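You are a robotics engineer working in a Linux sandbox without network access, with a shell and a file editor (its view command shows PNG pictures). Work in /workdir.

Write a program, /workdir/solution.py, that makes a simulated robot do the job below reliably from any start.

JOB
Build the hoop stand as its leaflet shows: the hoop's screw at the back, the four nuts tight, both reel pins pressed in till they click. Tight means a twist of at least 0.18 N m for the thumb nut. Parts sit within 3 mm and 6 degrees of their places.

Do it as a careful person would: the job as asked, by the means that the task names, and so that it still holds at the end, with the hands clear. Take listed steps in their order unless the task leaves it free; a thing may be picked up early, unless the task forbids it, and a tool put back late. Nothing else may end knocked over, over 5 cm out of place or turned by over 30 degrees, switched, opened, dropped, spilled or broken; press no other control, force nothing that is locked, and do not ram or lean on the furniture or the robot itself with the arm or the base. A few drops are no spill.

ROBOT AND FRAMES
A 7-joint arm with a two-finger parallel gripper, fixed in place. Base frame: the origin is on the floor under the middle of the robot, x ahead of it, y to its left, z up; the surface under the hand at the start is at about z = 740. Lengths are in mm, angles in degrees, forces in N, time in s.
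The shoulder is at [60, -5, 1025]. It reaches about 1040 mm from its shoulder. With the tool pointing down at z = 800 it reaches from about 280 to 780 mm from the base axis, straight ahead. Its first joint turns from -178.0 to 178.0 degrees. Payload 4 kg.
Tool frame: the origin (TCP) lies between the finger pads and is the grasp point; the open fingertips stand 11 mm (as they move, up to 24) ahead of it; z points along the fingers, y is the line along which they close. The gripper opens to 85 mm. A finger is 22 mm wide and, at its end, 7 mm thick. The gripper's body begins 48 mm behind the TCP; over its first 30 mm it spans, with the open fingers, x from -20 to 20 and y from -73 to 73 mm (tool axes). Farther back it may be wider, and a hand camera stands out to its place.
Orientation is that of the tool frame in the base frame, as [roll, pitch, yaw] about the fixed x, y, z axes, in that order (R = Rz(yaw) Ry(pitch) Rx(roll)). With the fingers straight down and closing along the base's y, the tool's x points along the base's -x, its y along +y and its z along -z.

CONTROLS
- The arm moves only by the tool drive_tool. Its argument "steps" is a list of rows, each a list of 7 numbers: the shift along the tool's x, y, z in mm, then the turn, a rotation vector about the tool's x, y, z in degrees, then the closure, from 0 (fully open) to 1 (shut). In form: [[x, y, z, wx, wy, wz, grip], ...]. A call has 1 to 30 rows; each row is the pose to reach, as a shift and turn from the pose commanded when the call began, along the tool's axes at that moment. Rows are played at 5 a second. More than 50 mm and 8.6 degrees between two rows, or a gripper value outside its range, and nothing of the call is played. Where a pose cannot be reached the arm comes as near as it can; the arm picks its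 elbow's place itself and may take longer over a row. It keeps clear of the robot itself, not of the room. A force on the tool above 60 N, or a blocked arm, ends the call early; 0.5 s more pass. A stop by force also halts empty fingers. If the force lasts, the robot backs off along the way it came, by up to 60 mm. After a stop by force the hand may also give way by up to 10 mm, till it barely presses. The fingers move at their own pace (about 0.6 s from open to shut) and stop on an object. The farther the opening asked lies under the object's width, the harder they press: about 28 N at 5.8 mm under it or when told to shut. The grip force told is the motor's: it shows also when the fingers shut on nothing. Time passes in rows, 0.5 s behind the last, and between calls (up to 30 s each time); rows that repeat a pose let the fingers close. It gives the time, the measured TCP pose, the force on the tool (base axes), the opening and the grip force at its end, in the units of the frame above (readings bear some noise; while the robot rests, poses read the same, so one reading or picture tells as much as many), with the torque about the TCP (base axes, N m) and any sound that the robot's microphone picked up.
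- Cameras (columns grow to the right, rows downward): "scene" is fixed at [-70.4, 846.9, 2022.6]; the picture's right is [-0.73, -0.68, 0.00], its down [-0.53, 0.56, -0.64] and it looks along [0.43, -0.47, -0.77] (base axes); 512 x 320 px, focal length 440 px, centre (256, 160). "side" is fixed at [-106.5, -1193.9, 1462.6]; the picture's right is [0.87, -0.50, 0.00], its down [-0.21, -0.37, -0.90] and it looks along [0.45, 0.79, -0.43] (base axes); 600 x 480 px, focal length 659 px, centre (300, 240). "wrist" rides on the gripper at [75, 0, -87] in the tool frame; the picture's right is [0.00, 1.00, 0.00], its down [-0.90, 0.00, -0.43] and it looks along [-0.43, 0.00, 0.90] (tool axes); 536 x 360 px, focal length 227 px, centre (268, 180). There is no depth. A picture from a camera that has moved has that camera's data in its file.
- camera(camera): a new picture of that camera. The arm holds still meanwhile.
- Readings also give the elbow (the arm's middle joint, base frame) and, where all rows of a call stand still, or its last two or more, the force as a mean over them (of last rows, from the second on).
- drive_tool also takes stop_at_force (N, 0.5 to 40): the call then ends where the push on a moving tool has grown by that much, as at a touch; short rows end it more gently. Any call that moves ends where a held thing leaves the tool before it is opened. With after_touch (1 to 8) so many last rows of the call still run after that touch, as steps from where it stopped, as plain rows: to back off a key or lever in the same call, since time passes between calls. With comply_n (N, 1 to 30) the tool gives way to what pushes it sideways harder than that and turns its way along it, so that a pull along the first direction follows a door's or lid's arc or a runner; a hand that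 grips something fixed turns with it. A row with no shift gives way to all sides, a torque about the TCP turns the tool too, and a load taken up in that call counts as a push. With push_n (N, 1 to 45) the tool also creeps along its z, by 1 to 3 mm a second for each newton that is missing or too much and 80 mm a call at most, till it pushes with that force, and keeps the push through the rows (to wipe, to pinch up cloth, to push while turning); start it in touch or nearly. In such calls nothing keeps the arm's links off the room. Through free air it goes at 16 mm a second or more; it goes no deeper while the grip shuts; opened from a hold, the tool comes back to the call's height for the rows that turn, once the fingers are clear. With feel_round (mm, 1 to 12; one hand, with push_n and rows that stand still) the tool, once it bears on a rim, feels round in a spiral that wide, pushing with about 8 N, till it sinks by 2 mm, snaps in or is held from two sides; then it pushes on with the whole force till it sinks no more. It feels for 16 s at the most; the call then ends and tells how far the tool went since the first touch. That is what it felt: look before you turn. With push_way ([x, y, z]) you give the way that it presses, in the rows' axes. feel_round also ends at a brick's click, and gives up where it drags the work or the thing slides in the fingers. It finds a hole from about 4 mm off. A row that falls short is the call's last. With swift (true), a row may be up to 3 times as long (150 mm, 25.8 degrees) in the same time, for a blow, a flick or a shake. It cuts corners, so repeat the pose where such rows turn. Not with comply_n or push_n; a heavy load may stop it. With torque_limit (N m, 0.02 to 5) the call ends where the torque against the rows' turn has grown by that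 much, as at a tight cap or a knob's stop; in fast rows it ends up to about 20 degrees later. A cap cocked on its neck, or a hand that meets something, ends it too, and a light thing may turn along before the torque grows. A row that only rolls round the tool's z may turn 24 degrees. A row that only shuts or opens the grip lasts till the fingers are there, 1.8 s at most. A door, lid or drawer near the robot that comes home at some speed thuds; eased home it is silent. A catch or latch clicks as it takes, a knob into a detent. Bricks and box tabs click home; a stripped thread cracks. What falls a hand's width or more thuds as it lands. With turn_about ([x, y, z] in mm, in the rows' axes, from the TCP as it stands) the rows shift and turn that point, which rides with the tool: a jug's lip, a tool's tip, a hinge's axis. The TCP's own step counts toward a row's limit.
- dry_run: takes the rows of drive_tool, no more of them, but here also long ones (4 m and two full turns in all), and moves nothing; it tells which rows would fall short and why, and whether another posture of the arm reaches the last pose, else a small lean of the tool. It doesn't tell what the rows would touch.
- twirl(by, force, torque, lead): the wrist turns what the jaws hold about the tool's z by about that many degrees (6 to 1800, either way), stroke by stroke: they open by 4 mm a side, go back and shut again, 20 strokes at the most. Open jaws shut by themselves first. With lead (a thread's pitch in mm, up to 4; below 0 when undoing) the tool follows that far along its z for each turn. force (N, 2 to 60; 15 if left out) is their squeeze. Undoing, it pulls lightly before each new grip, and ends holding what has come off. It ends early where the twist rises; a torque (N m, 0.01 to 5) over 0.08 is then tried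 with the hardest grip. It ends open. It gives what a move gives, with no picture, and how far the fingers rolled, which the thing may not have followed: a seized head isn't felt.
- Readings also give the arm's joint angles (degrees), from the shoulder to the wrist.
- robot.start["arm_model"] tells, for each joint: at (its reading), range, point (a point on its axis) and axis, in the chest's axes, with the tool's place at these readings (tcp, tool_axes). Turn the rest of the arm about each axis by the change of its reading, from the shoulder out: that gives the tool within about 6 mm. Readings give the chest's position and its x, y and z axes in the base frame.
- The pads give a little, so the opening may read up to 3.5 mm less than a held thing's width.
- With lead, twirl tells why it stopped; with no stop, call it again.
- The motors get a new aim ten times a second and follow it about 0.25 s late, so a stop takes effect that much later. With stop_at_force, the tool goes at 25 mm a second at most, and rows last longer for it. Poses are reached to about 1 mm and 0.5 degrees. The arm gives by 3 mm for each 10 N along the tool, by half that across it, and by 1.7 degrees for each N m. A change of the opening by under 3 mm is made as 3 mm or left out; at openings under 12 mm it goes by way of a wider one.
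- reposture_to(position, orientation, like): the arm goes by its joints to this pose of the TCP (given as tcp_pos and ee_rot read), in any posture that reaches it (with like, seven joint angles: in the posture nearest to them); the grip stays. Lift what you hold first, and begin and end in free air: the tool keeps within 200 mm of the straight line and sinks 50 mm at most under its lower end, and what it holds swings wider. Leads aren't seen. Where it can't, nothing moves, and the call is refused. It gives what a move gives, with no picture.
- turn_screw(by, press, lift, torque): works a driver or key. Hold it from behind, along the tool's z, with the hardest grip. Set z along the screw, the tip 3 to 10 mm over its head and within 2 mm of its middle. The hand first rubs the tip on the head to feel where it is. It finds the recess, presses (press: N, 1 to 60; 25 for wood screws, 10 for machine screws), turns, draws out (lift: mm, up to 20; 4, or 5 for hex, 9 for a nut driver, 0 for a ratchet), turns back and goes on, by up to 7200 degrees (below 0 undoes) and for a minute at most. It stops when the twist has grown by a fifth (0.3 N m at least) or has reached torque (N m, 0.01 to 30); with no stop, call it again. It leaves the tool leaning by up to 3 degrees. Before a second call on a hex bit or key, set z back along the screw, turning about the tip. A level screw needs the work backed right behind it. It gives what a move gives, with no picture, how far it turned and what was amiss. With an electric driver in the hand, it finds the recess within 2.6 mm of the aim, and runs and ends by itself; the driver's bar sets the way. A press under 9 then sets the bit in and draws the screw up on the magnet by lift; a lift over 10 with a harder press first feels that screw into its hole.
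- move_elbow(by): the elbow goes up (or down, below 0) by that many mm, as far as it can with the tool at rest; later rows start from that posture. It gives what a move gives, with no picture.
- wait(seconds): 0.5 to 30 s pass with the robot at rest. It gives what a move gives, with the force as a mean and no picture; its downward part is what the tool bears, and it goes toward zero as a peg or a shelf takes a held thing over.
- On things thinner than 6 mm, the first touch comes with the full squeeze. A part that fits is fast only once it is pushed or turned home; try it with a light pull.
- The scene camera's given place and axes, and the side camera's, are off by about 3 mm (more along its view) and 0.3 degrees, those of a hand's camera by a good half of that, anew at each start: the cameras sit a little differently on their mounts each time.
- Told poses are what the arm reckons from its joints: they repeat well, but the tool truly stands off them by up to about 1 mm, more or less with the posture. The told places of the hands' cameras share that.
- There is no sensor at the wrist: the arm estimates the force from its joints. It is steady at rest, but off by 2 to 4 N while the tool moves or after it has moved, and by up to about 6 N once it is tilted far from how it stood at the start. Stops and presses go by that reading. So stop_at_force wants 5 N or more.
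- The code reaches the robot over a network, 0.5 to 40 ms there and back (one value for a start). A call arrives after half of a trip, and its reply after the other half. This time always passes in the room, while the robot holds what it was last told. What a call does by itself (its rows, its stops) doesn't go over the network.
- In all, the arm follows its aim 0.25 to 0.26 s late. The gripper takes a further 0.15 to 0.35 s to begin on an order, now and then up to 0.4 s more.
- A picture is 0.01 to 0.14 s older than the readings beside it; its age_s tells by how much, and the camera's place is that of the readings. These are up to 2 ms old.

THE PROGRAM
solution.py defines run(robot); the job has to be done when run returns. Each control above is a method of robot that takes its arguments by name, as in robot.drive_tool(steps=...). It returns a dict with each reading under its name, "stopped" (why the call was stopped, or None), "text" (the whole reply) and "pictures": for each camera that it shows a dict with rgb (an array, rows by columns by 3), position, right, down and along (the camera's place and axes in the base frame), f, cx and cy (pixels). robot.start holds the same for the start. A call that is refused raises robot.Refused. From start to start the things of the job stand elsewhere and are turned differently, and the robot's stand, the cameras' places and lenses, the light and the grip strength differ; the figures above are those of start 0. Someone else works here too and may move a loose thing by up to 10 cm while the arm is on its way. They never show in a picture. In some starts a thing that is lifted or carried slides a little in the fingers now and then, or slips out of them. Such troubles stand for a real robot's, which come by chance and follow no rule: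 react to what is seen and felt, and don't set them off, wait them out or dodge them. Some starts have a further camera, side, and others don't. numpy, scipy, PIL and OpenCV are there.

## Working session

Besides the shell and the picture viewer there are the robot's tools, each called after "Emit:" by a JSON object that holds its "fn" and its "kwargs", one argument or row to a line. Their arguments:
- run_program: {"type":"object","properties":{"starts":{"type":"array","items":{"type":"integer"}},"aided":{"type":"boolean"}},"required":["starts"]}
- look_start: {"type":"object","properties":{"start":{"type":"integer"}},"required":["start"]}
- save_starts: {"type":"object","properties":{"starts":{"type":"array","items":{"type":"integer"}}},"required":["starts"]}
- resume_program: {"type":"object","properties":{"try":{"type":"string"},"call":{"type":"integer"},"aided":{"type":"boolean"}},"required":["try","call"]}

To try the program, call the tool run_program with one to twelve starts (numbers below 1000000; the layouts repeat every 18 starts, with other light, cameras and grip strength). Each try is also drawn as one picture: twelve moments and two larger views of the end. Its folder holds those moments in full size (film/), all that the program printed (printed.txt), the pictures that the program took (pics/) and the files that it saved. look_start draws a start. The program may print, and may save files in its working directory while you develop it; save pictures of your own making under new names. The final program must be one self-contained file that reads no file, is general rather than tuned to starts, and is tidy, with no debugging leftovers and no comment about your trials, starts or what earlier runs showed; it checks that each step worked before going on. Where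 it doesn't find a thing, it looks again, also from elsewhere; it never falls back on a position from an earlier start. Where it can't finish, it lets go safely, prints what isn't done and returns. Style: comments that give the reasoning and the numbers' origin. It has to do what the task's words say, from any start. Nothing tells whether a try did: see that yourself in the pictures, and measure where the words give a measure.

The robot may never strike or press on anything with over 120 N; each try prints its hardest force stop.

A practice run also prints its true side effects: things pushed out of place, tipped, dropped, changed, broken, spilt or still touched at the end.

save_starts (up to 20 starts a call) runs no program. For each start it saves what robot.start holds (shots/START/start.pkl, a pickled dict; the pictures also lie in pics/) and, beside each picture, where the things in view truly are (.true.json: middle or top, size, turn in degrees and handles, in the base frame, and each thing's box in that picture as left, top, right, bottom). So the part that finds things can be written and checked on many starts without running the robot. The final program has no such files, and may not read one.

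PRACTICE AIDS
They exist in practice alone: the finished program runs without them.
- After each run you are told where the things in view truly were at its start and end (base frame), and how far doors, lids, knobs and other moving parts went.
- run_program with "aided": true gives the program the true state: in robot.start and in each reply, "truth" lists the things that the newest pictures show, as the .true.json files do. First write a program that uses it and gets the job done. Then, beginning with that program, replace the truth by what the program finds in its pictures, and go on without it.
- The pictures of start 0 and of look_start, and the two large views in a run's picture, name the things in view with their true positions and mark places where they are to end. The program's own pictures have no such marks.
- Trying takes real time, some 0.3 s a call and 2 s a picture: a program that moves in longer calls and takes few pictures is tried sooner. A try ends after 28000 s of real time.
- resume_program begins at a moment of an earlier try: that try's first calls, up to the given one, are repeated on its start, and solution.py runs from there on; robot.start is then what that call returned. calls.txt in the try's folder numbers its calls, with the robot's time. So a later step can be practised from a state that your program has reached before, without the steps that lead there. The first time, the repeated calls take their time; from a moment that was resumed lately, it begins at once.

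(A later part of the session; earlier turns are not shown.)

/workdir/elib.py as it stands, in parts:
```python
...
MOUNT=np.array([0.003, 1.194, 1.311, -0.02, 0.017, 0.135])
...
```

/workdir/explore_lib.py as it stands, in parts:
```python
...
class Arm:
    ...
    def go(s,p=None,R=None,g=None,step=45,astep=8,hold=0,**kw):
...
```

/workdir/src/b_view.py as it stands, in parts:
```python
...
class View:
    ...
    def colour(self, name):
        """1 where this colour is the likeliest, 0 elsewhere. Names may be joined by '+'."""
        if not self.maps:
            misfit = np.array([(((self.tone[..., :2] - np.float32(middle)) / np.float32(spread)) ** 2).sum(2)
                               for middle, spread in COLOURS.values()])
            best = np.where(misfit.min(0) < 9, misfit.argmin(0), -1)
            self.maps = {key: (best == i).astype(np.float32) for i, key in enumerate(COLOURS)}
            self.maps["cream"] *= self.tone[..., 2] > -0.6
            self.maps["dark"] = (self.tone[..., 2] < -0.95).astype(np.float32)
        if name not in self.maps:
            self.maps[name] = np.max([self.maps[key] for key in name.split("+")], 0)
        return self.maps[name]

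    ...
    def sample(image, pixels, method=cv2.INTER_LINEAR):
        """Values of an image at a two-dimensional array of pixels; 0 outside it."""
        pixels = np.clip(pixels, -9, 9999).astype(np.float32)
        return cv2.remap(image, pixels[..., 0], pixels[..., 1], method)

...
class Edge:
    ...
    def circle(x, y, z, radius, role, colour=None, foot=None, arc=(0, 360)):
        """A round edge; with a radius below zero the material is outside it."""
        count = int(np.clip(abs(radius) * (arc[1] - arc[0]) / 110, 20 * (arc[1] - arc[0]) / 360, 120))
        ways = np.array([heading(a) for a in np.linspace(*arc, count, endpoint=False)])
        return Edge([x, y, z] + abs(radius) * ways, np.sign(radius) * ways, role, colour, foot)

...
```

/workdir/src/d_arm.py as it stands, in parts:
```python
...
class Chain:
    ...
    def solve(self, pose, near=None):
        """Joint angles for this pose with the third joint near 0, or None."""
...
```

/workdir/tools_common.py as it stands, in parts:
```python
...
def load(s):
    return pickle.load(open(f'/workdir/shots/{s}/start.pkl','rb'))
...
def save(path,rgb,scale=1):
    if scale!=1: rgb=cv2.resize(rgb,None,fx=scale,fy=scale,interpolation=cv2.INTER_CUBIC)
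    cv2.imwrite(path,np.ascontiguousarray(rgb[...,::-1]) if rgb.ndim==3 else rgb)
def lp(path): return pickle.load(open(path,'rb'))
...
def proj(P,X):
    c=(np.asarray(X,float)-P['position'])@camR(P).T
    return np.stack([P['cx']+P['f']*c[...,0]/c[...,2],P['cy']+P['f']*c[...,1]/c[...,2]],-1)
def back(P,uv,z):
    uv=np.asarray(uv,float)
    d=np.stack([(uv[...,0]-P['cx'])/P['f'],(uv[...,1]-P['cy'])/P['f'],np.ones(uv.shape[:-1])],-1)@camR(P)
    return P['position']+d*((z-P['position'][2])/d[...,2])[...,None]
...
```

```bash
cd /workdir; mkdir -p old; cp -r src old/src_v1; cp dev.py old/dev_v1.py; mv e[0-9]*.py col*.py t[1-7].py explore_lib.py fm.npy old/; git init -q 2>/dev/null; printf 'runs\nshots\npics\nv\nstart0\n__pycache__\n' > .gitignore
rm src/*; cat > src/a_geom.py <<'EOF'
"""Builds the hoop stand in the order of its leaflet.

The hand camera surveys the table and keeps a model of every thing on it. Each part is gripped
where that model leaves room, measured again in the fingers over its place, and lowered by feel.
Lengths are in mm, angles in degrees, forces in N.
"""
import functools
import itertools

import cv2
import numpy as np
from scipy.spatial.transform import Rotation

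TABLE = 740.0
UP = np.array([0.0, 0.0, 1.0])


class Trouble(Exception):
    """A step went wrong; it is worth a fresh look and another try."""


class Impasse(Exception):
    """The job cannot go on."""


# ---------------------------------------------------------------- geometry

def rot(vector):
    """Rotation matrix of a rotation vector."""
    return cv2.Rodrigues(np.radians(np.asarray(vector, float)))[0]


def rotvec(matrix):
    return Rotation.from_matrix(matrix).as_rotvec(degrees=True)


def wrap(angle, period=360.0):
    return (angle + period / 2) % period - period / 2


def heading(angle):
    angle = np.radians(angle)
    return np.stack([np.cos(angle), np.sin(angle), 0 * angle], -1)


def bearing(vector):
    return float(np.degrees(np.arctan2(vector[1], vector[0])))


def apart(a, b):
    """Distance between two places as seen from above."""
    return float(np.hypot(a[0] - b[0], a[1] - b[1]))


class Pose:
    """A rigid frame: origin p, and axes in the columns of R."""

    def __init__(self, p, R=None):
        self.p = np.array(p, float)
        self.R = np.eye(3) if R is None else np.array(R, float)

    @staticmethod
    def flat(x, y, z, yaw=0.0):
        return Pose([x, y, z], rot([0, 0, yaw]))

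    def __call__(self, points):
        return np.asarray(points, float) @ self.R.T + self.p

    def __matmul__(self, other):
        return Pose(self(other.p), self.R @ other.R)

    def inverse(self):
        return Pose(-self.R.T @ self.p, self.R.T)

    def shifted(self, by):
        return Pose(self.p + by, self.R)

    def stepped(self, step):
        """This frame after a shift and a turn (six numbers) along its own axes."""
        return self @ Pose(step[:3], rot(step[3:]))

    def step_to(self, other):
        between = self.inverse() @ other
        return np.r_[between.p, rotvec(between.R)]

    def gap(self, other):
        """Distance and angle to another frame."""
        step = self.step_to(other)
        return np.linalg.norm(step[:3]), np.linalg.norm(step[3:])

    @property
    def yaw(self):
        return bearing(self.R[:, 0])

    @property
    def lean(self):
        """Angle between the frame's z and the vertical."""
        return float(np.degrees(np.arccos(np.clip(self.R[2, 2], -1, 1))))
EOF
cat > src/b_parts.py <<'EOF'


# ---------------------------------------------------------------- shapes of the parts

class Solid:
    """An upright prism in a part's frame: round, perhaps with a bore, or oblong with these half sides."""

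    def __init__(self, colour, low, high, radius=0.0, bore=0.0, half=None, at=(0, 0)):
        self.colour, self.low, self.high, self.radius, self.bore = colour, low, high, radius, bore
        self.half, self.at = half, np.r_[at, 0.0]
        if half is None:
            self.outward = heading(np.linspace(0, 360, max(24, int(1.6 * radius)), endpoint=False))
            self.rim = self.corners = self.at + radius * self.outward
            self.inner = self.at + bore * self.outward
            if bore:
                self.rim, self.outward = np.vstack([self.rim, self.inner]), np.vstack([self.outward, -self.outward])
        else:
            sides = [(angle, along) for angle in (0, 90, 180, 270)
                     for length in [half[angle % 180 == 0]] for along in np.arange(3 - length, length - 2, 4.0)]
            angles, along = np.array(sides).reshape(-1, 2).T
            self.outward = heading(angles)
            self.rim = self.at + self.outward * np.r_[half, 0] + heading(angles + 90) * along[:, None]
            self.corners = self.at + np.array([[1, 1, 0], [-1, 1, 0], [-1, -1, 0], [1, -1, 0]]) * np.r_[half, 0]

    def distance(self, points):
        """From each point to the surface; below zero inside."""
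        x, y, z = np.moveaxis(points - self.at, -1, 0)
        gaps = [np.maximum(self.low - z, z - self.high)]
        if self.half is not None:
            gaps += [np.abs(x) - self.half[0], np.abs(y) - self.half[1]]
        else:
            r = np.hypot(x, y)
            gaps.append(np.maximum(r - self.radius, self.bore - r) if self.bore else r - self.radius)
        return np.linalg.norm(np.maximum(gaps, 0), axis=0) + np.minimum(np.max(gaps, 0), 0)

    def ends(self, plan):
        return np.array([plan + self.low * UP, plan + self.high * UP])

    def outline(self, eye):
        """Rows of (point, way out of the material, way along the edge) on the outline seen from eye.

        An edge belongs to the outline where just one of its two faces is turned to the eye.
        """
        facing = ((eye - self.rim) * self.outward).sum(1) > 0
        rows = []
        for z, side in ((self.high, 1), (self.low, -1)):
            rim = np.stack([self.rim + z * UP, self.outward + side * UP, np.cross(UP, self.outward)], 1)
            rows += list(rim[facing != (side * (eye[2] - z) > 0)])
        if self.half is None and apart(eye, self.at) > self.radius:
            spread = np.degrees(np.arccos(self.radius / apart(eye, self.at)))
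            for way in heading(bearing(eye - self.at) + np.array([spread, -spread])):
                rows += [[self.at + self.radius * way + z * UP, way, UP] for z in np.arange(self.low + 2, self.high - 1, 2.5)]
        return np.reshape(rows, (-1, 3, 3))


class Kind:
    """A kind of thing: its solids, the holes (x, y, z, radius) in its top, and how it is handled.

    period: the turn about its z after which it looks the same, 0 if it is round. mark: a colour
    that tells it from others. grip: width and height of the place to pinch, and the height under
    which the fingertips may not go. wall: for a ring, the radius of that place and its bearings.
    tilt: how far the hand may lean when it puts the part in. lying: its pose on its side.
    """

    def __init__(self, name, solids, holes=(), count=1, period=0, mark=None, grip=None, wall=None,
                 tilt=0, lying=None, reversible=False):
        self.name, self.solids, self.count, self.period, self.mark = name, solids, count, period, mark
        self.grip, self.wall, self.tilt, self.lying, self.reversible = grip, wall, tilt, lying, reversible
        self.holes = [Solid(None, z, z, radius, at=(x, y)) for x, y, z, radius in holes]
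        self.colours = sorted({solid.colour for solid in solids if solid.colour})
        self.colour = "+".join(self.colours)
        self.height = max(solid.high for solid in solids if solid.colour)
        self.middle = UP * self.height / 2
        self.points = np.vstack([end for solid in solids for end in solid.ends(solid.corners)])
        self.size = np.linalg.norm(self.points - self.middle, axis=1).max()

    def distance(self, points, colours=None):
        return np.min([solid.distance(points) for solid in self.solids if colours is None or solid.colour in colours], 0)


def on_side(height, radius, slope=0.0):
    """A round part lying along x with its foot ahead, the axis sloping down from the foot."""
    R = rot([0, -90 - slope, 0])
    return Pose(UP * radius - R[:, 2] * height, R)


def ring(name, colour, bore, hole, wall, rim=()):
    solids = [Solid(colour, 0, 9, 74, bore), *rim] + [Solid(colour, 0, 9, 14, at=lug) for lug in LUGS]
    return Kind(name, solids, [(*lug, 9, hole) for lug in LUGS], period=90, grip=(74 - bore, 4, 2), tilt=26,
                wall=(wall, [side + off for side in (0, 90, 180, 270) for off in (0, -14, 14)]))


def reel(colour):
    solids = [Solid("wood", 0, 4, 16), Solid(colour, 4, 38, 15.5), Solid("wood", 38, 42, 16)]
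    return Kind(colour + " reel", solids, [(0, 0, 42, 3.8)], mark=colour, grip=(32, 30, 8), tilt=21,
                lying=on_side(21, 16), reversible=True)


# The kit's sizes, measured in close pictures. In the base's frame x runs toward the reels and y
# to the back. The rods are 6 thick; they are given as 10 so that no point of the hand misses them.
LUGS = [(60, 60), (-60, -60), (-60, 60), (60, -60)]
MIDDLE = np.array([-40, 0])
RODS = MIDDLE + LUGS
BACK_HOLE, MIDDLE_HOLE, RECESS = (100, 62), (100, 8), (100, -56)

LEAFLET = Kind("leaflet", [Solid("other", 0, 2, half=(210, 95))]
               + [Solid(None, 0, 45 * k, half=(210, 75 - 12 * (k - 1)), at=(0, 12 * (k - 1) - 20)) for k in range(1, 7)],
               period=180)
BASE = Kind("base", [Solid("wood", 0, 22, half=(135, 95))] + [Solid(None, 22, 123, 5, at=rod) for rod in RODS],
            [(*BACK_HOLE, 22, 3.26), (*MIDDLE_HOLE, 22, 3.26), (*RECESS, 22, 23)], period=180)
BLOCK = Kind("pin block", [Solid("wood", 0, 20, half=(48, 24))], [(-24, 0, 20, 3.6), (24, 0, 20, 3.6)], period=180)
SEAT = ring("seat ring", "cream", 55.5, 3.55, 64.75, [Solid("cream", 0, 13, 74, 68.4)])
CLAMP = ring("clamp ring", "teal", 58.5, 3.65, 66.25)
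HOOP = Kind("hoop", [Solid("wood", 0, 16, 66, 62), Solid("wood", 2, 16, 62, 58), Solid("cream", 1, 2, 58),
                     Solid("brass", 4, 12, half=(17, 4), at=(3, 71))], period=360, mark="brass",
            grip=(8, 10, 6), wall=(62, range(135, 406, 15)), tilt=26)
PILLAR = Kind("pillar", [Solid("wood", 0, 55, 12)], [(0, 0, 55, 3.45)], count=4, grip=(24, 44, 8), tilt=11,
              lying=on_side(27.5, 12), reversible=True)
NUT = Kind("thumb nut", [Solid("brass", 0, 14, 12.5)], [(0, 0, 14, 3.1)], count=4, grip=(25, 7, 2), tilt=3,
           lying=on_side(7, 12.5), reversible=True)
PIN = Kind("reel pin", [Solid("cream", 0, 10, 3), Solid("cream", 10, 20, 9), Solid("cream", 20, 70, 3)], count=2,
           grip=(6, 32, 22), tilt=50, lying=on_side(20, 9, 7))
GREEN, PURPLE = reel("green"), reel("purple")
CUSHION = Kind("pincushion", [Solid("wood", 0, 22, 22)]
               + [Solid("red", 22, 22 + z, 21 * np.sqrt(1 - (z / 18) ** 2)) for z in (3, 7, 11, 14, 16.5)],
               mark="red", grip=(44, 20, 13), tilt=21, lying=on_side(11, 22))

# Large things are looked for first, so that their pixels cannot be taken for small ones.
KINDS = [LEAFLET, BASE, HOOP, SEAT, CLAMP, BLOCK, CUSHION, GREEN, PURPLE, PILLAR, NUT, PIN]
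EOF
cat > src/c_view.py <<'EOF'


# ---------------------------------------------------------------- pictures

# Colours as (log R/G, log B/G) less those of the green mat, which takes out the light's cast
# and the exposure: middle and spread of each, measured on the parts.
COLOURS = {
    "mat": ((0.0, 0.0), (0.06, 0.06)),
    "cream": ((0.2, 0.02), (0.05, 0.07)),
    "wood": ((0.41, -0.25), (0.11, 0.11)),
    "teal": ((-0.5, 0.09), (0.2, 0.08)),
    "green": ((-0.24, -0.28), (0.12, 0.11)),
    "purple": ((0.66, 0.58), (0.25, 0.22)),
    "red": ((0.85, 0.01), (0.22, 0.09)),
    "brass": ((0.39, -0.85), (0.16, 0.2)),
}

# The left finger's outline in the hand camera's picture at four openings, from the knuckle over
# the tip (eighth point) and down the pad's near edge; then the palm's.
FINGER_OUTLINES = {
    0: [32, 360, 186, 255, 202, 252, 232, 255, 238, 243, 247, 208, 257, 199, 267, 199, 267, 240, 265, 285, 260, 360],
    25: [20, 360, 150, 255, 166, 252, 195, 255, 206, 243, 222, 208, 233, 199, 244, 199, 234, 240, 233, 285, 233, 360],
    51: [5, 360, 112, 263, 128, 259, 158, 261, 175, 247, 196, 212, 208, 202, 220, 202, 200, 246, 200, 295, 207, 360],
    85: [-60, 360, 40, 286, 60, 283, 92, 283, 120, 267, 156, 223, 169, 212, 183, 212, 147, 266, 150, 308, 168, 360],
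}
PALM_OUTLINE = [(165, 360), (205, 326), (268, 326), (268, 360)]


def hand_mask(shape, opening, holding):
    """1 where the hand camera sees past the hand, with 4 px to spare for the camera's seat."""
    finger = np.array([np.interp(opening, list(FINGER_OUTLINES), column)
                       for column in zip(*FINGER_OUTLINES.values())]).reshape(-1, 2)
    pad = np.vstack([finger[7:], finger[:6:-1] + [(20, 0), (20, 40), (18, 44), (9, 34)]])
    mask = np.ones(shape, np.uint8)
    for outline in [finger, PALM_OUTLINE] + ([] if holding else [pad]):
        cv2.fillPoly(mask, [np.int32(outline)], 0)
    return cv2.erode(mask & mask[:, ::-1], np.ones((9, 9), np.uint8)).astype(np.float32)


def mat_tone(views):
    """Tone of the mat: the commonest pale green in these pictures."""
    tones = np.vstack([view.tone[view.clear > 0][::5] for view in views])
    green = -tones[:, 0] - tones[:, 1]
    tones = tones[(green > 0.14) & (green < 0.5) & (tones[:, 2] > 4.2)]
    if len(tones) < 500:
        raise Impasse("the green mat is not in sight")
    counts, reds, blues = np.histogram2d(tones[:, 0], tones[:, 1], 100, [[-0.6, 0.4]] * 2)
    red, blue = np.unravel_index(cv2.GaussianBlur(counts, (0, 0), 1.5).argmax(), counts.shape)
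    return np.median(tones[np.abs(tones[:, :2] - [reds[red], blues[blue]]).max(1) < 0.06], 0)


class View:
    """A picture with its camera's place and a map of each colour; `opening` is for the hand camera."""

    def __init__(self, picture, opening=None, holding=False):
        axes = np.array([picture[key] for key in ("right", "down", "along")], float).T
        self.camera = self.told = Pose(picture["position"], Rotation.from_matrix(axes).as_matrix())
        self.f = picture["f"]
        self.centre = np.array([picture["cx"], picture["cy"]]) - 0.5
        self.rgb = picture["rgb"].astype(np.float32)
        self.shape = self.rgb.shape[:2]
        self.clear = np.ones(self.shape, np.float32) if opening is None else hand_mask(self.shape, opening, holding)
        # log R/G, log B/G and log brightness; the 6 keeps black from blowing up.
        level = np.log(cv2.GaussianBlur(self.rgb, (0, 0), 0.7) + 6)
        self.tone = np.dstack([level[..., 0] - level[..., 1], level[..., 2] - level[..., 1], level.mean(2)])
        self.maps = {}

    def sort_colours(self, mat):
        tone = self.tone - mat
        misfit = np.array([(((tone[..., :2] - np.float32(middle)) / np.float32(spread)) ** 2).sum(2)
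                           for middle, spread in COLOURS.values()])
        best = np.where(misfit.min(0) < 9, misfit.argmin(0), -1)
        self.maps = {name: (best == i).astype(np.float32) for i, name in enumerate(COLOURS)}
        self.maps["cream"] *= tone[..., 2] > -0.6
        self.maps["other"] = 1 - self.maps["mat"]

    def colour(self, name):
        """1 where this colour is the likeliest, 0 elsewhere. Names may be joined by '+'."""
        if name not in self.maps:
            self.maps[name] = np.max([self.maps[key] for key in name.split("+")], 0)
        return self.maps[name]

    def project(self, points, camera=None):
        camera = camera or self.camera
        local = (np.asarray(points, float) - camera.p) @ camera.R
        return np.clip(self.centre + self.f * local[..., :2] / np.maximum(local[..., 2:], 1.0), -9999, 9999)

    def plane(self, corner, step, z):
        """Homography from the cells of a level grid at height z to pixels."""
        lens = np.array([[self.f, 0, self.centre[0]], [0, self.f, self.centre[1]], [0, 0, 1]])
        return lens @ self.camera.R.T @ np.column_stack([[step, 0, 0], [0, step, 0], np.r_[corner, z] - self.camera.p])

    def silhouette(self, kind, pose, colour=None):
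        """1 on the pixels that the thing covers, or its solids of one colour do."""
        mask = np.zeros(self.shape, np.uint8)
        for solid in kind.solids:
            if colour in (None, solid.colour):
                outlines = [cv2.convexHull(np.float32(self.project(pose(solid.ends(solid.corners))).reshape(-1, 2)))]
                if solid.bore:
                    through = cv2.intersectConvexConvex(*map(cv2.convexHull, np.float32(self.project(pose(solid.ends(solid.inner))))))[1]
                    outlines += [] if through is None else [through]
                cv2.fillPoly(mask, [np.int32(outline * 16) for outline in outlines], 1, shift=4)
        return mask

    def sight(self, kind, pose):
        """The share of the thing's outline that is in the picture and not behind the hand."""
        return float(sample(self.clear, self.project(pose(kind.points))[None]).mean())


def sample(image, pixels, method=cv2.INTER_LINEAR):
    """Values of an image at a two-dimensional array of pixels; 0 outside it."""
    pixels = pixels.astype(np.float32)
    return cv2.remap(image, pixels[..., 0], pixels[..., 1], method)


# ---------------------------------------------------------------- fitting outlines

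def find_edges(view, camera, kind, pose, window, lenient):
    """Looks for each point of a thing's outline and holes within `window` px of where it should be.

    Returns the points that are in sight, their normals in the picture, the pixels at which the
    edge was found, and whether it was. An outline has the solid's colour on its inner side only
    (if lenient, a strong edge may have it on both); a hole is darker than the face round it.
    """
    eye = pose.inverse()(camera.p)
    groups = [(colour, np.vstack([solid.outline(eye) for solid in kind.solids if solid.colour == colour]))
              for colour in kind.colours]
    groups += [(None, np.stack([hole.rim + hole.high * UP, -hole.outward, np.cross(UP, hole.outward)], 1))
               for hole in kind.holes if eye[2] - hole.high > 0.4 * apart(eye, hole.at)]
    # Profiles across the edge run in quarter pixels; `gap` samples (1.75 px) is clear of the blur.
    gap = 7
    offsets = np.arange(-int(4 * window) - gap, int(4 * window) + gap + 1) / 4
    results = []
    for colour, rows in groups:
        points, outward, along = rows.swapaxes(0, 1)
        pixels = view.project(pose(points), camera)
        tangent = view.project(pose(points + 0.1 * along), camera) - pixels
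        normal = tangent[:, ::-1] * [1, -1] / (np.linalg.norm(tangent, axis=1)[:, None] + 1e-9)
        normal *= np.sign(((view.project(pose(points + 0.1 * outward), camera) - pixels) * normal).sum(1))[:, None]
        grid = pixels[:, None] + offsets[None, :, None] * normal[:, None]
        seen = sample(view.clear, grid).min(1) > 0.99
        profile = cv2.GaussianBlur(sample(view.rgb, grid, cv2.INTER_CUBIC), (0, 1), 2.0, sigmaY=1e-3)
        slope = np.gradient(profile, axis=1)[:, gap:-gap] * 4
        if colour is None:
            strength, gate = np.maximum(-slope.sum(2) / np.sqrt(3), 0), 1.0
        else:
            change = profile[:, 2 * gap:] - profile[:, :-2 * gap]
            strength = np.maximum((slope * change).sum(2) / (np.linalg.norm(change, axis=2) + 1e-6), 0)
            own = sample(view.colour(colour), grid)
            gate = own[:, :-2 * gap] * (1 - (0.6 if lenient else 1.0) * own[:, 2 * gap:])
            seen &= sample(view.silhouette(kind, pose, colour), (view.project(pose(points)) + 1.7 * normal)[None])[0] == 0
        peak = np.zeros(strength.shape, bool)
        peak[:, 1:-1] = (strength[:, 1:-1] >= strength[:, :-2]) & (strength[:, 1:-1] > strength[:, 2:])
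        merit = strength * gate * peak * np.exp(-0.5 * (offsets[gap:-gap] / window) ** 2)
        best, index = np.clip(merit.argmax(1), 1, merit.shape[1] - 2), np.arange(len(points))
        left, middle, right = (strength[index, best + k] for k in (-1, 0, 1))
        offset = offsets[gap + best] + np.clip((right - left) / (4 * middle - 2 * left - 2 * right + 1e-6), -1, 1) / 4
        found = merit[index, best] > 2.0
        results.append((points[seen], normal[seen], (pixels + offset[:, None] * normal)[seen], found[seen]))
    return [np.concatenate(column) for column in zip(*results)]


class Fit:
    """A thing's pose, the share and the count of its edge points in sight that agree with it."""

    def __init__(self, pose, share=0.0, count=0, mount=None):
        self.pose, self.share, self.count, self.mount = pose, share, count, mount


def fit_edges(views, kind, pose, leeway, windows=(4, 2.5, 1.5, 1.5), frame=None, lenient=False, calibrate=False):
    """Moves a thing until its edges lie on those in the pictures.

    leeway: how far the pose may be off along and about the axes of `frame`, by default level axes
    at the thing's middle. With calibrate, the camera's seat on the hand is fitted as well; its
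    leeway is what the task gives for it.
    """
    frame = frame or Pose(pose(kind.middle))
    inside = frame.inverse() @ pose
    leeway = np.r_[leeway, np.array([1.8, 1.8, 3.0, 0.2, 0.2, 0.2]) * calibrate]
    free = np.flatnonzero(leeway)
    state = np.zeros(12)

    def placed(state):
        return (frame.stepped(state[:6]) @ inside,
                [view.told.stepped(state[6:]) if calibrate else view.camera for view in views])

    def misses(state):
        now, cameras = placed(state)
        return np.concatenate([((view.project(now(points), camera) - pixels) * normal).sum(1)
                               for view, camera, (points, normal, pixels, _) in zip(views, cameras, marks)])

    if not views:
        return Fit(pose)
    for window in windows:
        now, cameras = placed(state)
        marks = [find_edges(view, camera, kind, now, window, lenient) for view, camera in zip(views, cameras)]
        found = np.concatenate([mark[3] for mark in marks])
        if found.sum() < 8:
            return Fit(pose)
        for softness in (window, window / 2, window / 4):
            miss = misses(state)
            slopes = np.array([(misses(state + 0.01 * np.eye(12)[i]) - miss) / 0.01 for i in free]).T
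            # Neighbouring points share their errors, so each counts as if it were 0.7 px off.
            weight = found / (1 + (miss / softness) ** 2) ** 2 / 0.7 ** 2
            normal = slopes.T @ (weight[:, None] * slopes) + np.diag(leeway[free] ** -2.0)
            state[free] -= np.linalg.solve(normal, slopes.T @ (weight * miss) + state[free] / leeway[free] ** 2)
    good = found & (np.abs(misses(state)) < 0.8)
    return Fit(placed(state)[0], float(good.mean()), int(good.sum()), state[6:])
EOF
cat > dev.py <<'EOF'
import glob,pickle,os,json,time,numpy as np,cv2
for f in sorted(glob.glob('/workdir/src/*.py')): exec(compile(open(f).read(),f,'exec'),globals())
from tools_common import load,truth,save,lp
np.set_printoptions(precision=2,suppress=True,linewidth=200)
def pic(run,n):
    P=json.load(open(f'{run}/pics/{n:03d}_wrist.json')); P['rgb']=cv2.imread(f'{run}/pics/{n:03d}_wrist.png')[...,::-1].copy(); return P
PAL={'mat':(0,110,60),'cream':(255,255,220),'wood':(170,100,40),'teal':(0,200,220),'green':(0,255,0),'purple':(200,0,255),'red':(255,0,0),'brass':(255,220,0)}
def labels(v):
    im=np.zeros(v.rgb.shape,np.uint8)
    for k,c in PAL.items(): im[v.colour(k)>0]=c
    im[v.clear==0]//=2
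    return im
def draw(v,items,sc=3,window=1.5,lenient=False,crop=None):
    im=cv2.resize(np.clip(v.rgb*(.6+.6*v.clear[...,None]),0,255).astype(np.uint8),None,fx=sc,fy=sc,interpolation=cv2.INTER_CUBIC)
    for kind,pose in items:
        pts,n,px,f=find_edges(v,v.camera,kind,pose,window,lenient)
        if not len(pts): continue
        for a,b,ok in zip(v.project(pose(pts)),px,f):
            good=ok and np.linalg.norm(a-b)<.8
            cv2.circle(im,tuple(np.round(((a+.5)*sc-.5)*16).astype(int).tolist()),16,(0,255,0) if good else (255,0,0),-1,cv2.LINE_AA,4)
    if crop:
        c=v.project(items[0][1](items[0][0].middle))*sc; im=cv2.getRectSubPix(im,(crop,crop),tuple(map(float,c)))
    return im
def tile(ims,c,path='/workdir/v/a.png'):
    H=max(i.shape[0] for i in ims);W=max(i.shape[1] for i in ims)
    ims=[cv2.copyMakeBorder(np.ascontiguousarray(i),0,H-i.shape[0],0,W-i.shape[1],0) for i in ims]
    while len(ims)%c: ims.append(ims[0]*0)
    save(path,np.vstack([np.hstack(ims[i:i+c]) for i in range(0,len(ims),c)]))
SURVEYS={int(d.split('start')[1])%18:d for d in sorted(glob.glob('/workdir/runs/02[12]_start*')) if os.path.exists(d+'/c3.pkl')}
def survey(l): return [lp(f'{SURVEYS[l]}/{n}.pkl')['P'] for n in [f's{i}' for i in range(8)]+[f'c{i}' for i in range(4)] if os.path.exists(f'{SURVEYS[l]}/{n}.pkl')]
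EOF
cat > t1.py <<'EOF'
from dev import *
d='runs/007_start4/'; MOUNT=np.array([0.003, 1.194, 1.311, -0.02, 0.017, 0.135])
mat=mat_tone([View(lp(d+f'c{i}.pkl')['P'],85) for i in range(4)])
def VV(*ns):
    V=[View(lp(d+n+'.pkl')['P'],85) for n in ns]
    for v in V: v.sort_colours(mat); v.camera=v.told.stepped(MOUNT)
    return V
if __name__=='__main__':
  ims=[]
  for kind,V,pose in ((HOOP,VV('hoop0','hoop1','hoop2'),Pose.flat(543.5,-310,740,-15)),(SEAT,VV('seat1','seat2'),Pose.flat(344,209,740,-85)),(BLOCK,VV('pin0','pin1','pin2'),Pose.flat(403,-283,740,-86)),(CUSHION,VV('cush0','cush1','cush2'),Pose.flat(381,-413,740)),(GREEN,VV('reel0','reel2'),Pose.flat(594,-516,740)),(PIN,VV('pin0','pin1','pin2'),Pose.flat(401,-259,750))):
    t=time.time(); F=fit_edges(V,kind,pose,[5,5,0,0,0,5],(8,4,2,1.5)); G=fit_edges(V,kind,F.pose,[5,5,5,0,0,5]); print(kind.name,F.pose.p,F.pose.yaw,F.share,F.count,G.pose.p,G.share,time.time()-t)
    ims+=[draw(v,[(kind,F.pose)],2 if kind.size>60 else 3,crop=400) for v in V[:2]]
  tile(ims,4)
EOF
python t1.py
```

```text
hoop [ 544.11 -310.28  740.  ] -15.274031330154983 0.793836344314559 747 [ 544.21 -310.25  740.47] 0.8138297872340425 0.11245179176330566
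seat ring [344.08 208.25 740.  ] -85.21341592146801 0.8684863523573201 700 [344.19 208.5  740.77] 0.9069478908188585 0.09838533401489258
pin block [ 403.81 -284.84  740.  ] -87.04068231995748 0.3735632183908046 130 [ 404.33 -284.8   742.37] 0.4367816091954023 0.043393850326538086
pincushion [ 381.4 -412.5  740. ] 0.018025501215509568 0.5833333333333334 175 [ 381.81 -412.57  741.23] 0.6305084745762712 0.06475472450256348
green reel [ 594.57 -516.59  740.  ] -0.00010228078772215776 0.6397849462365591 119 [ 594.64 -516.53  740.3 ] 0.6505376344086021 0.03428459167480469
reel pin [ 401.7  -258.81  750.  ] -0.0024986810221476253 0.42441860465116277 73 [ 401.69 -258.78  749.88] 0.40350877192982454 0.039127349853515625
```

View /workdir/v/a.png

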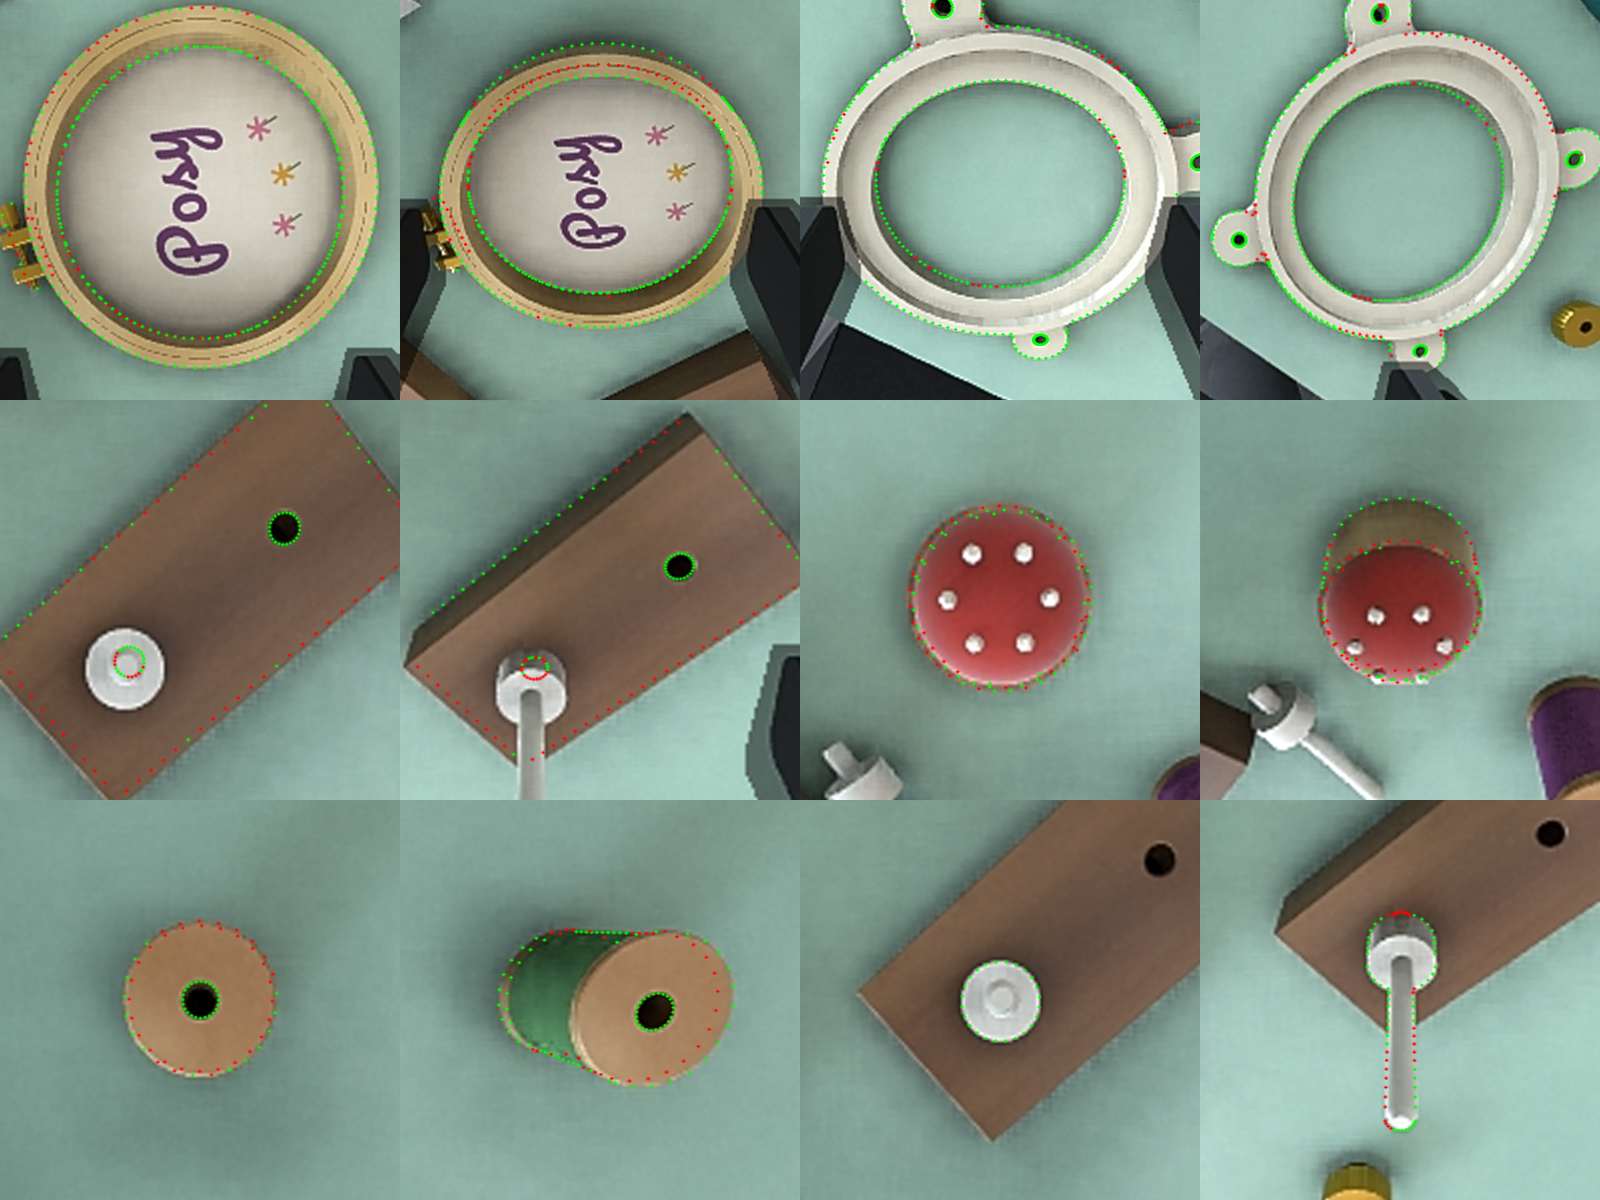

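```bash
cd /workdir; cat > t2.py <<'EOF'
from t1 import *
def opt(make,x,V,pose,lee,steps=(2,1,.5,.25)):
    x=np.array(x,float)
    def sc(x):
        k=make(*x); F=fit_edges(V,k,pose,lee,(6,3,1.5)); m=[find_edges(v,v.camera,k,F.pose,1.5,False) for v in V]
        r=np.concatenate([np.where(f,((v.project(F.pose(p))-px)*n).sum(1),9) for v,(p,n,px,f) in zip(V,m)]); return np.exp(-r**2/.5).mean(),F
    best,F=sc(x)
    for st in steps:
        for _ in range(3):
            ch=False
            for i in range(len(x)):
                for s in(st,-st):
                    y=x.copy(); y[i]+=s; c,G=sc(y)
                    if c>best: best,F,x,ch=c,G,y,True
            if not ch: break
    print(x,round(best,2),F.pose.p,round(F.share,2))
opt(lambda a,b,h,d:Kind('b',[Solid('wood',0,h,half=(a,b))],[(-d,0,h,3.6),(d,0,h,3.6)]),[49,25,20,25],VV('pin0','pin1','pin2','pin20','pin21','cush1'),Pose.flat(403.8,-284,740,-87),[5,5,0,0,0,5])
opt(lambda a,b,c,d:Kind('p',[Solid("cream", 0, 10, 3), Solid("cream", 10, 20, a), Solid("cream", 20, c, b)]),[9,3,70,0],VV('pin0','pin1','pin2'),Pose.flat(401.7,-258.8,750),[5,5,0,0,0,0],(1,.5,.25))
opt(lambda r,a,c,z0:Kind("pincushion", [Solid("wood", 0, 22, r)]+[Solid("red", 22, z0 + z*c, a * np.sqrt(1 - z** 2)) for z in (.15,.4,.6,.78,.92)]),[22,21,18,22],VV('cush0','cush1','cush2','pin21'),Pose.flat(381.4,-412.5,740),[5,5,0,0,0,0],(1,.5,.25))
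opt(lambda r,a,f:Kind("r",[Solid("wood", 0, f, r), Solid('green', f, 42-f, a), Solid("wood", 42-f, 42, r)],[(0,0,42,3.8)]),[16,15.5,4],VV('reel0','reel2'),Pose.flat(594.5,-516.5,740),[5,5,0,0,0,0],(1,.5,.25))
opt(lambda r,a,h:Kind("r",[Solid("brass", 0, h, r)],[(0,0,h,a)]),[12.5,3.1,14],VV('nut1','nut2'),Pose.flat(366,-37,740),[5,5,0,0,0,0],(.5,.25))
opt(lambda r,a,h:Kind("r",[Solid("wood", 0, h, r)],[(0,0,h,a)]),[12,3.45,55],VV('pillar0','pillar1','pillar2'),Pose.flat(417,438,740),[5,5,0,0,0,0],(.5,.25))
V=VV('hoop0')[0]; from tools_common import grid
half=(30,20);res=.1;u,w=np.meshgrid(np.arange(-half[0],half[0],res)+res/2,np.arange(half[1],-half[1],-res)-res/2)
tile([grid(np.clip(sample(v.rgb,v.project(Pose.flat(544.11,-310.28,750,-15)(np.stack([u,w+70,0*u],-1))),cv2.INTER_CUBIC)*1.2,0,255).astype(np.uint8),half,res,5) for v in VV('hoop0','hoop2')],2)
EOF
python t2.py
```

```text
[49.25 25.   20.75 24.75] 0.36 [ 403.55 -283.95  740.  ] 0.43
[ 9.25  2.25 70.25  0.  ] 0.41 [ 401.52 -258.86  750.  ] 0.49
[22.25 20.75 18.5  22.25] 0.51 [ 381.54 -412.46  740.  ] 0.64
[16.  15.5  4.5] 0.54 [ 594.57 -516.57  740.  ] 0.66
[11.75  3.1  15.  ] 0.76 [366.25 -36.97 740.  ] 0.82
[11.75  3.45 56.  ] 0.8 [417.21 438.39 740.  ] 0.95
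```

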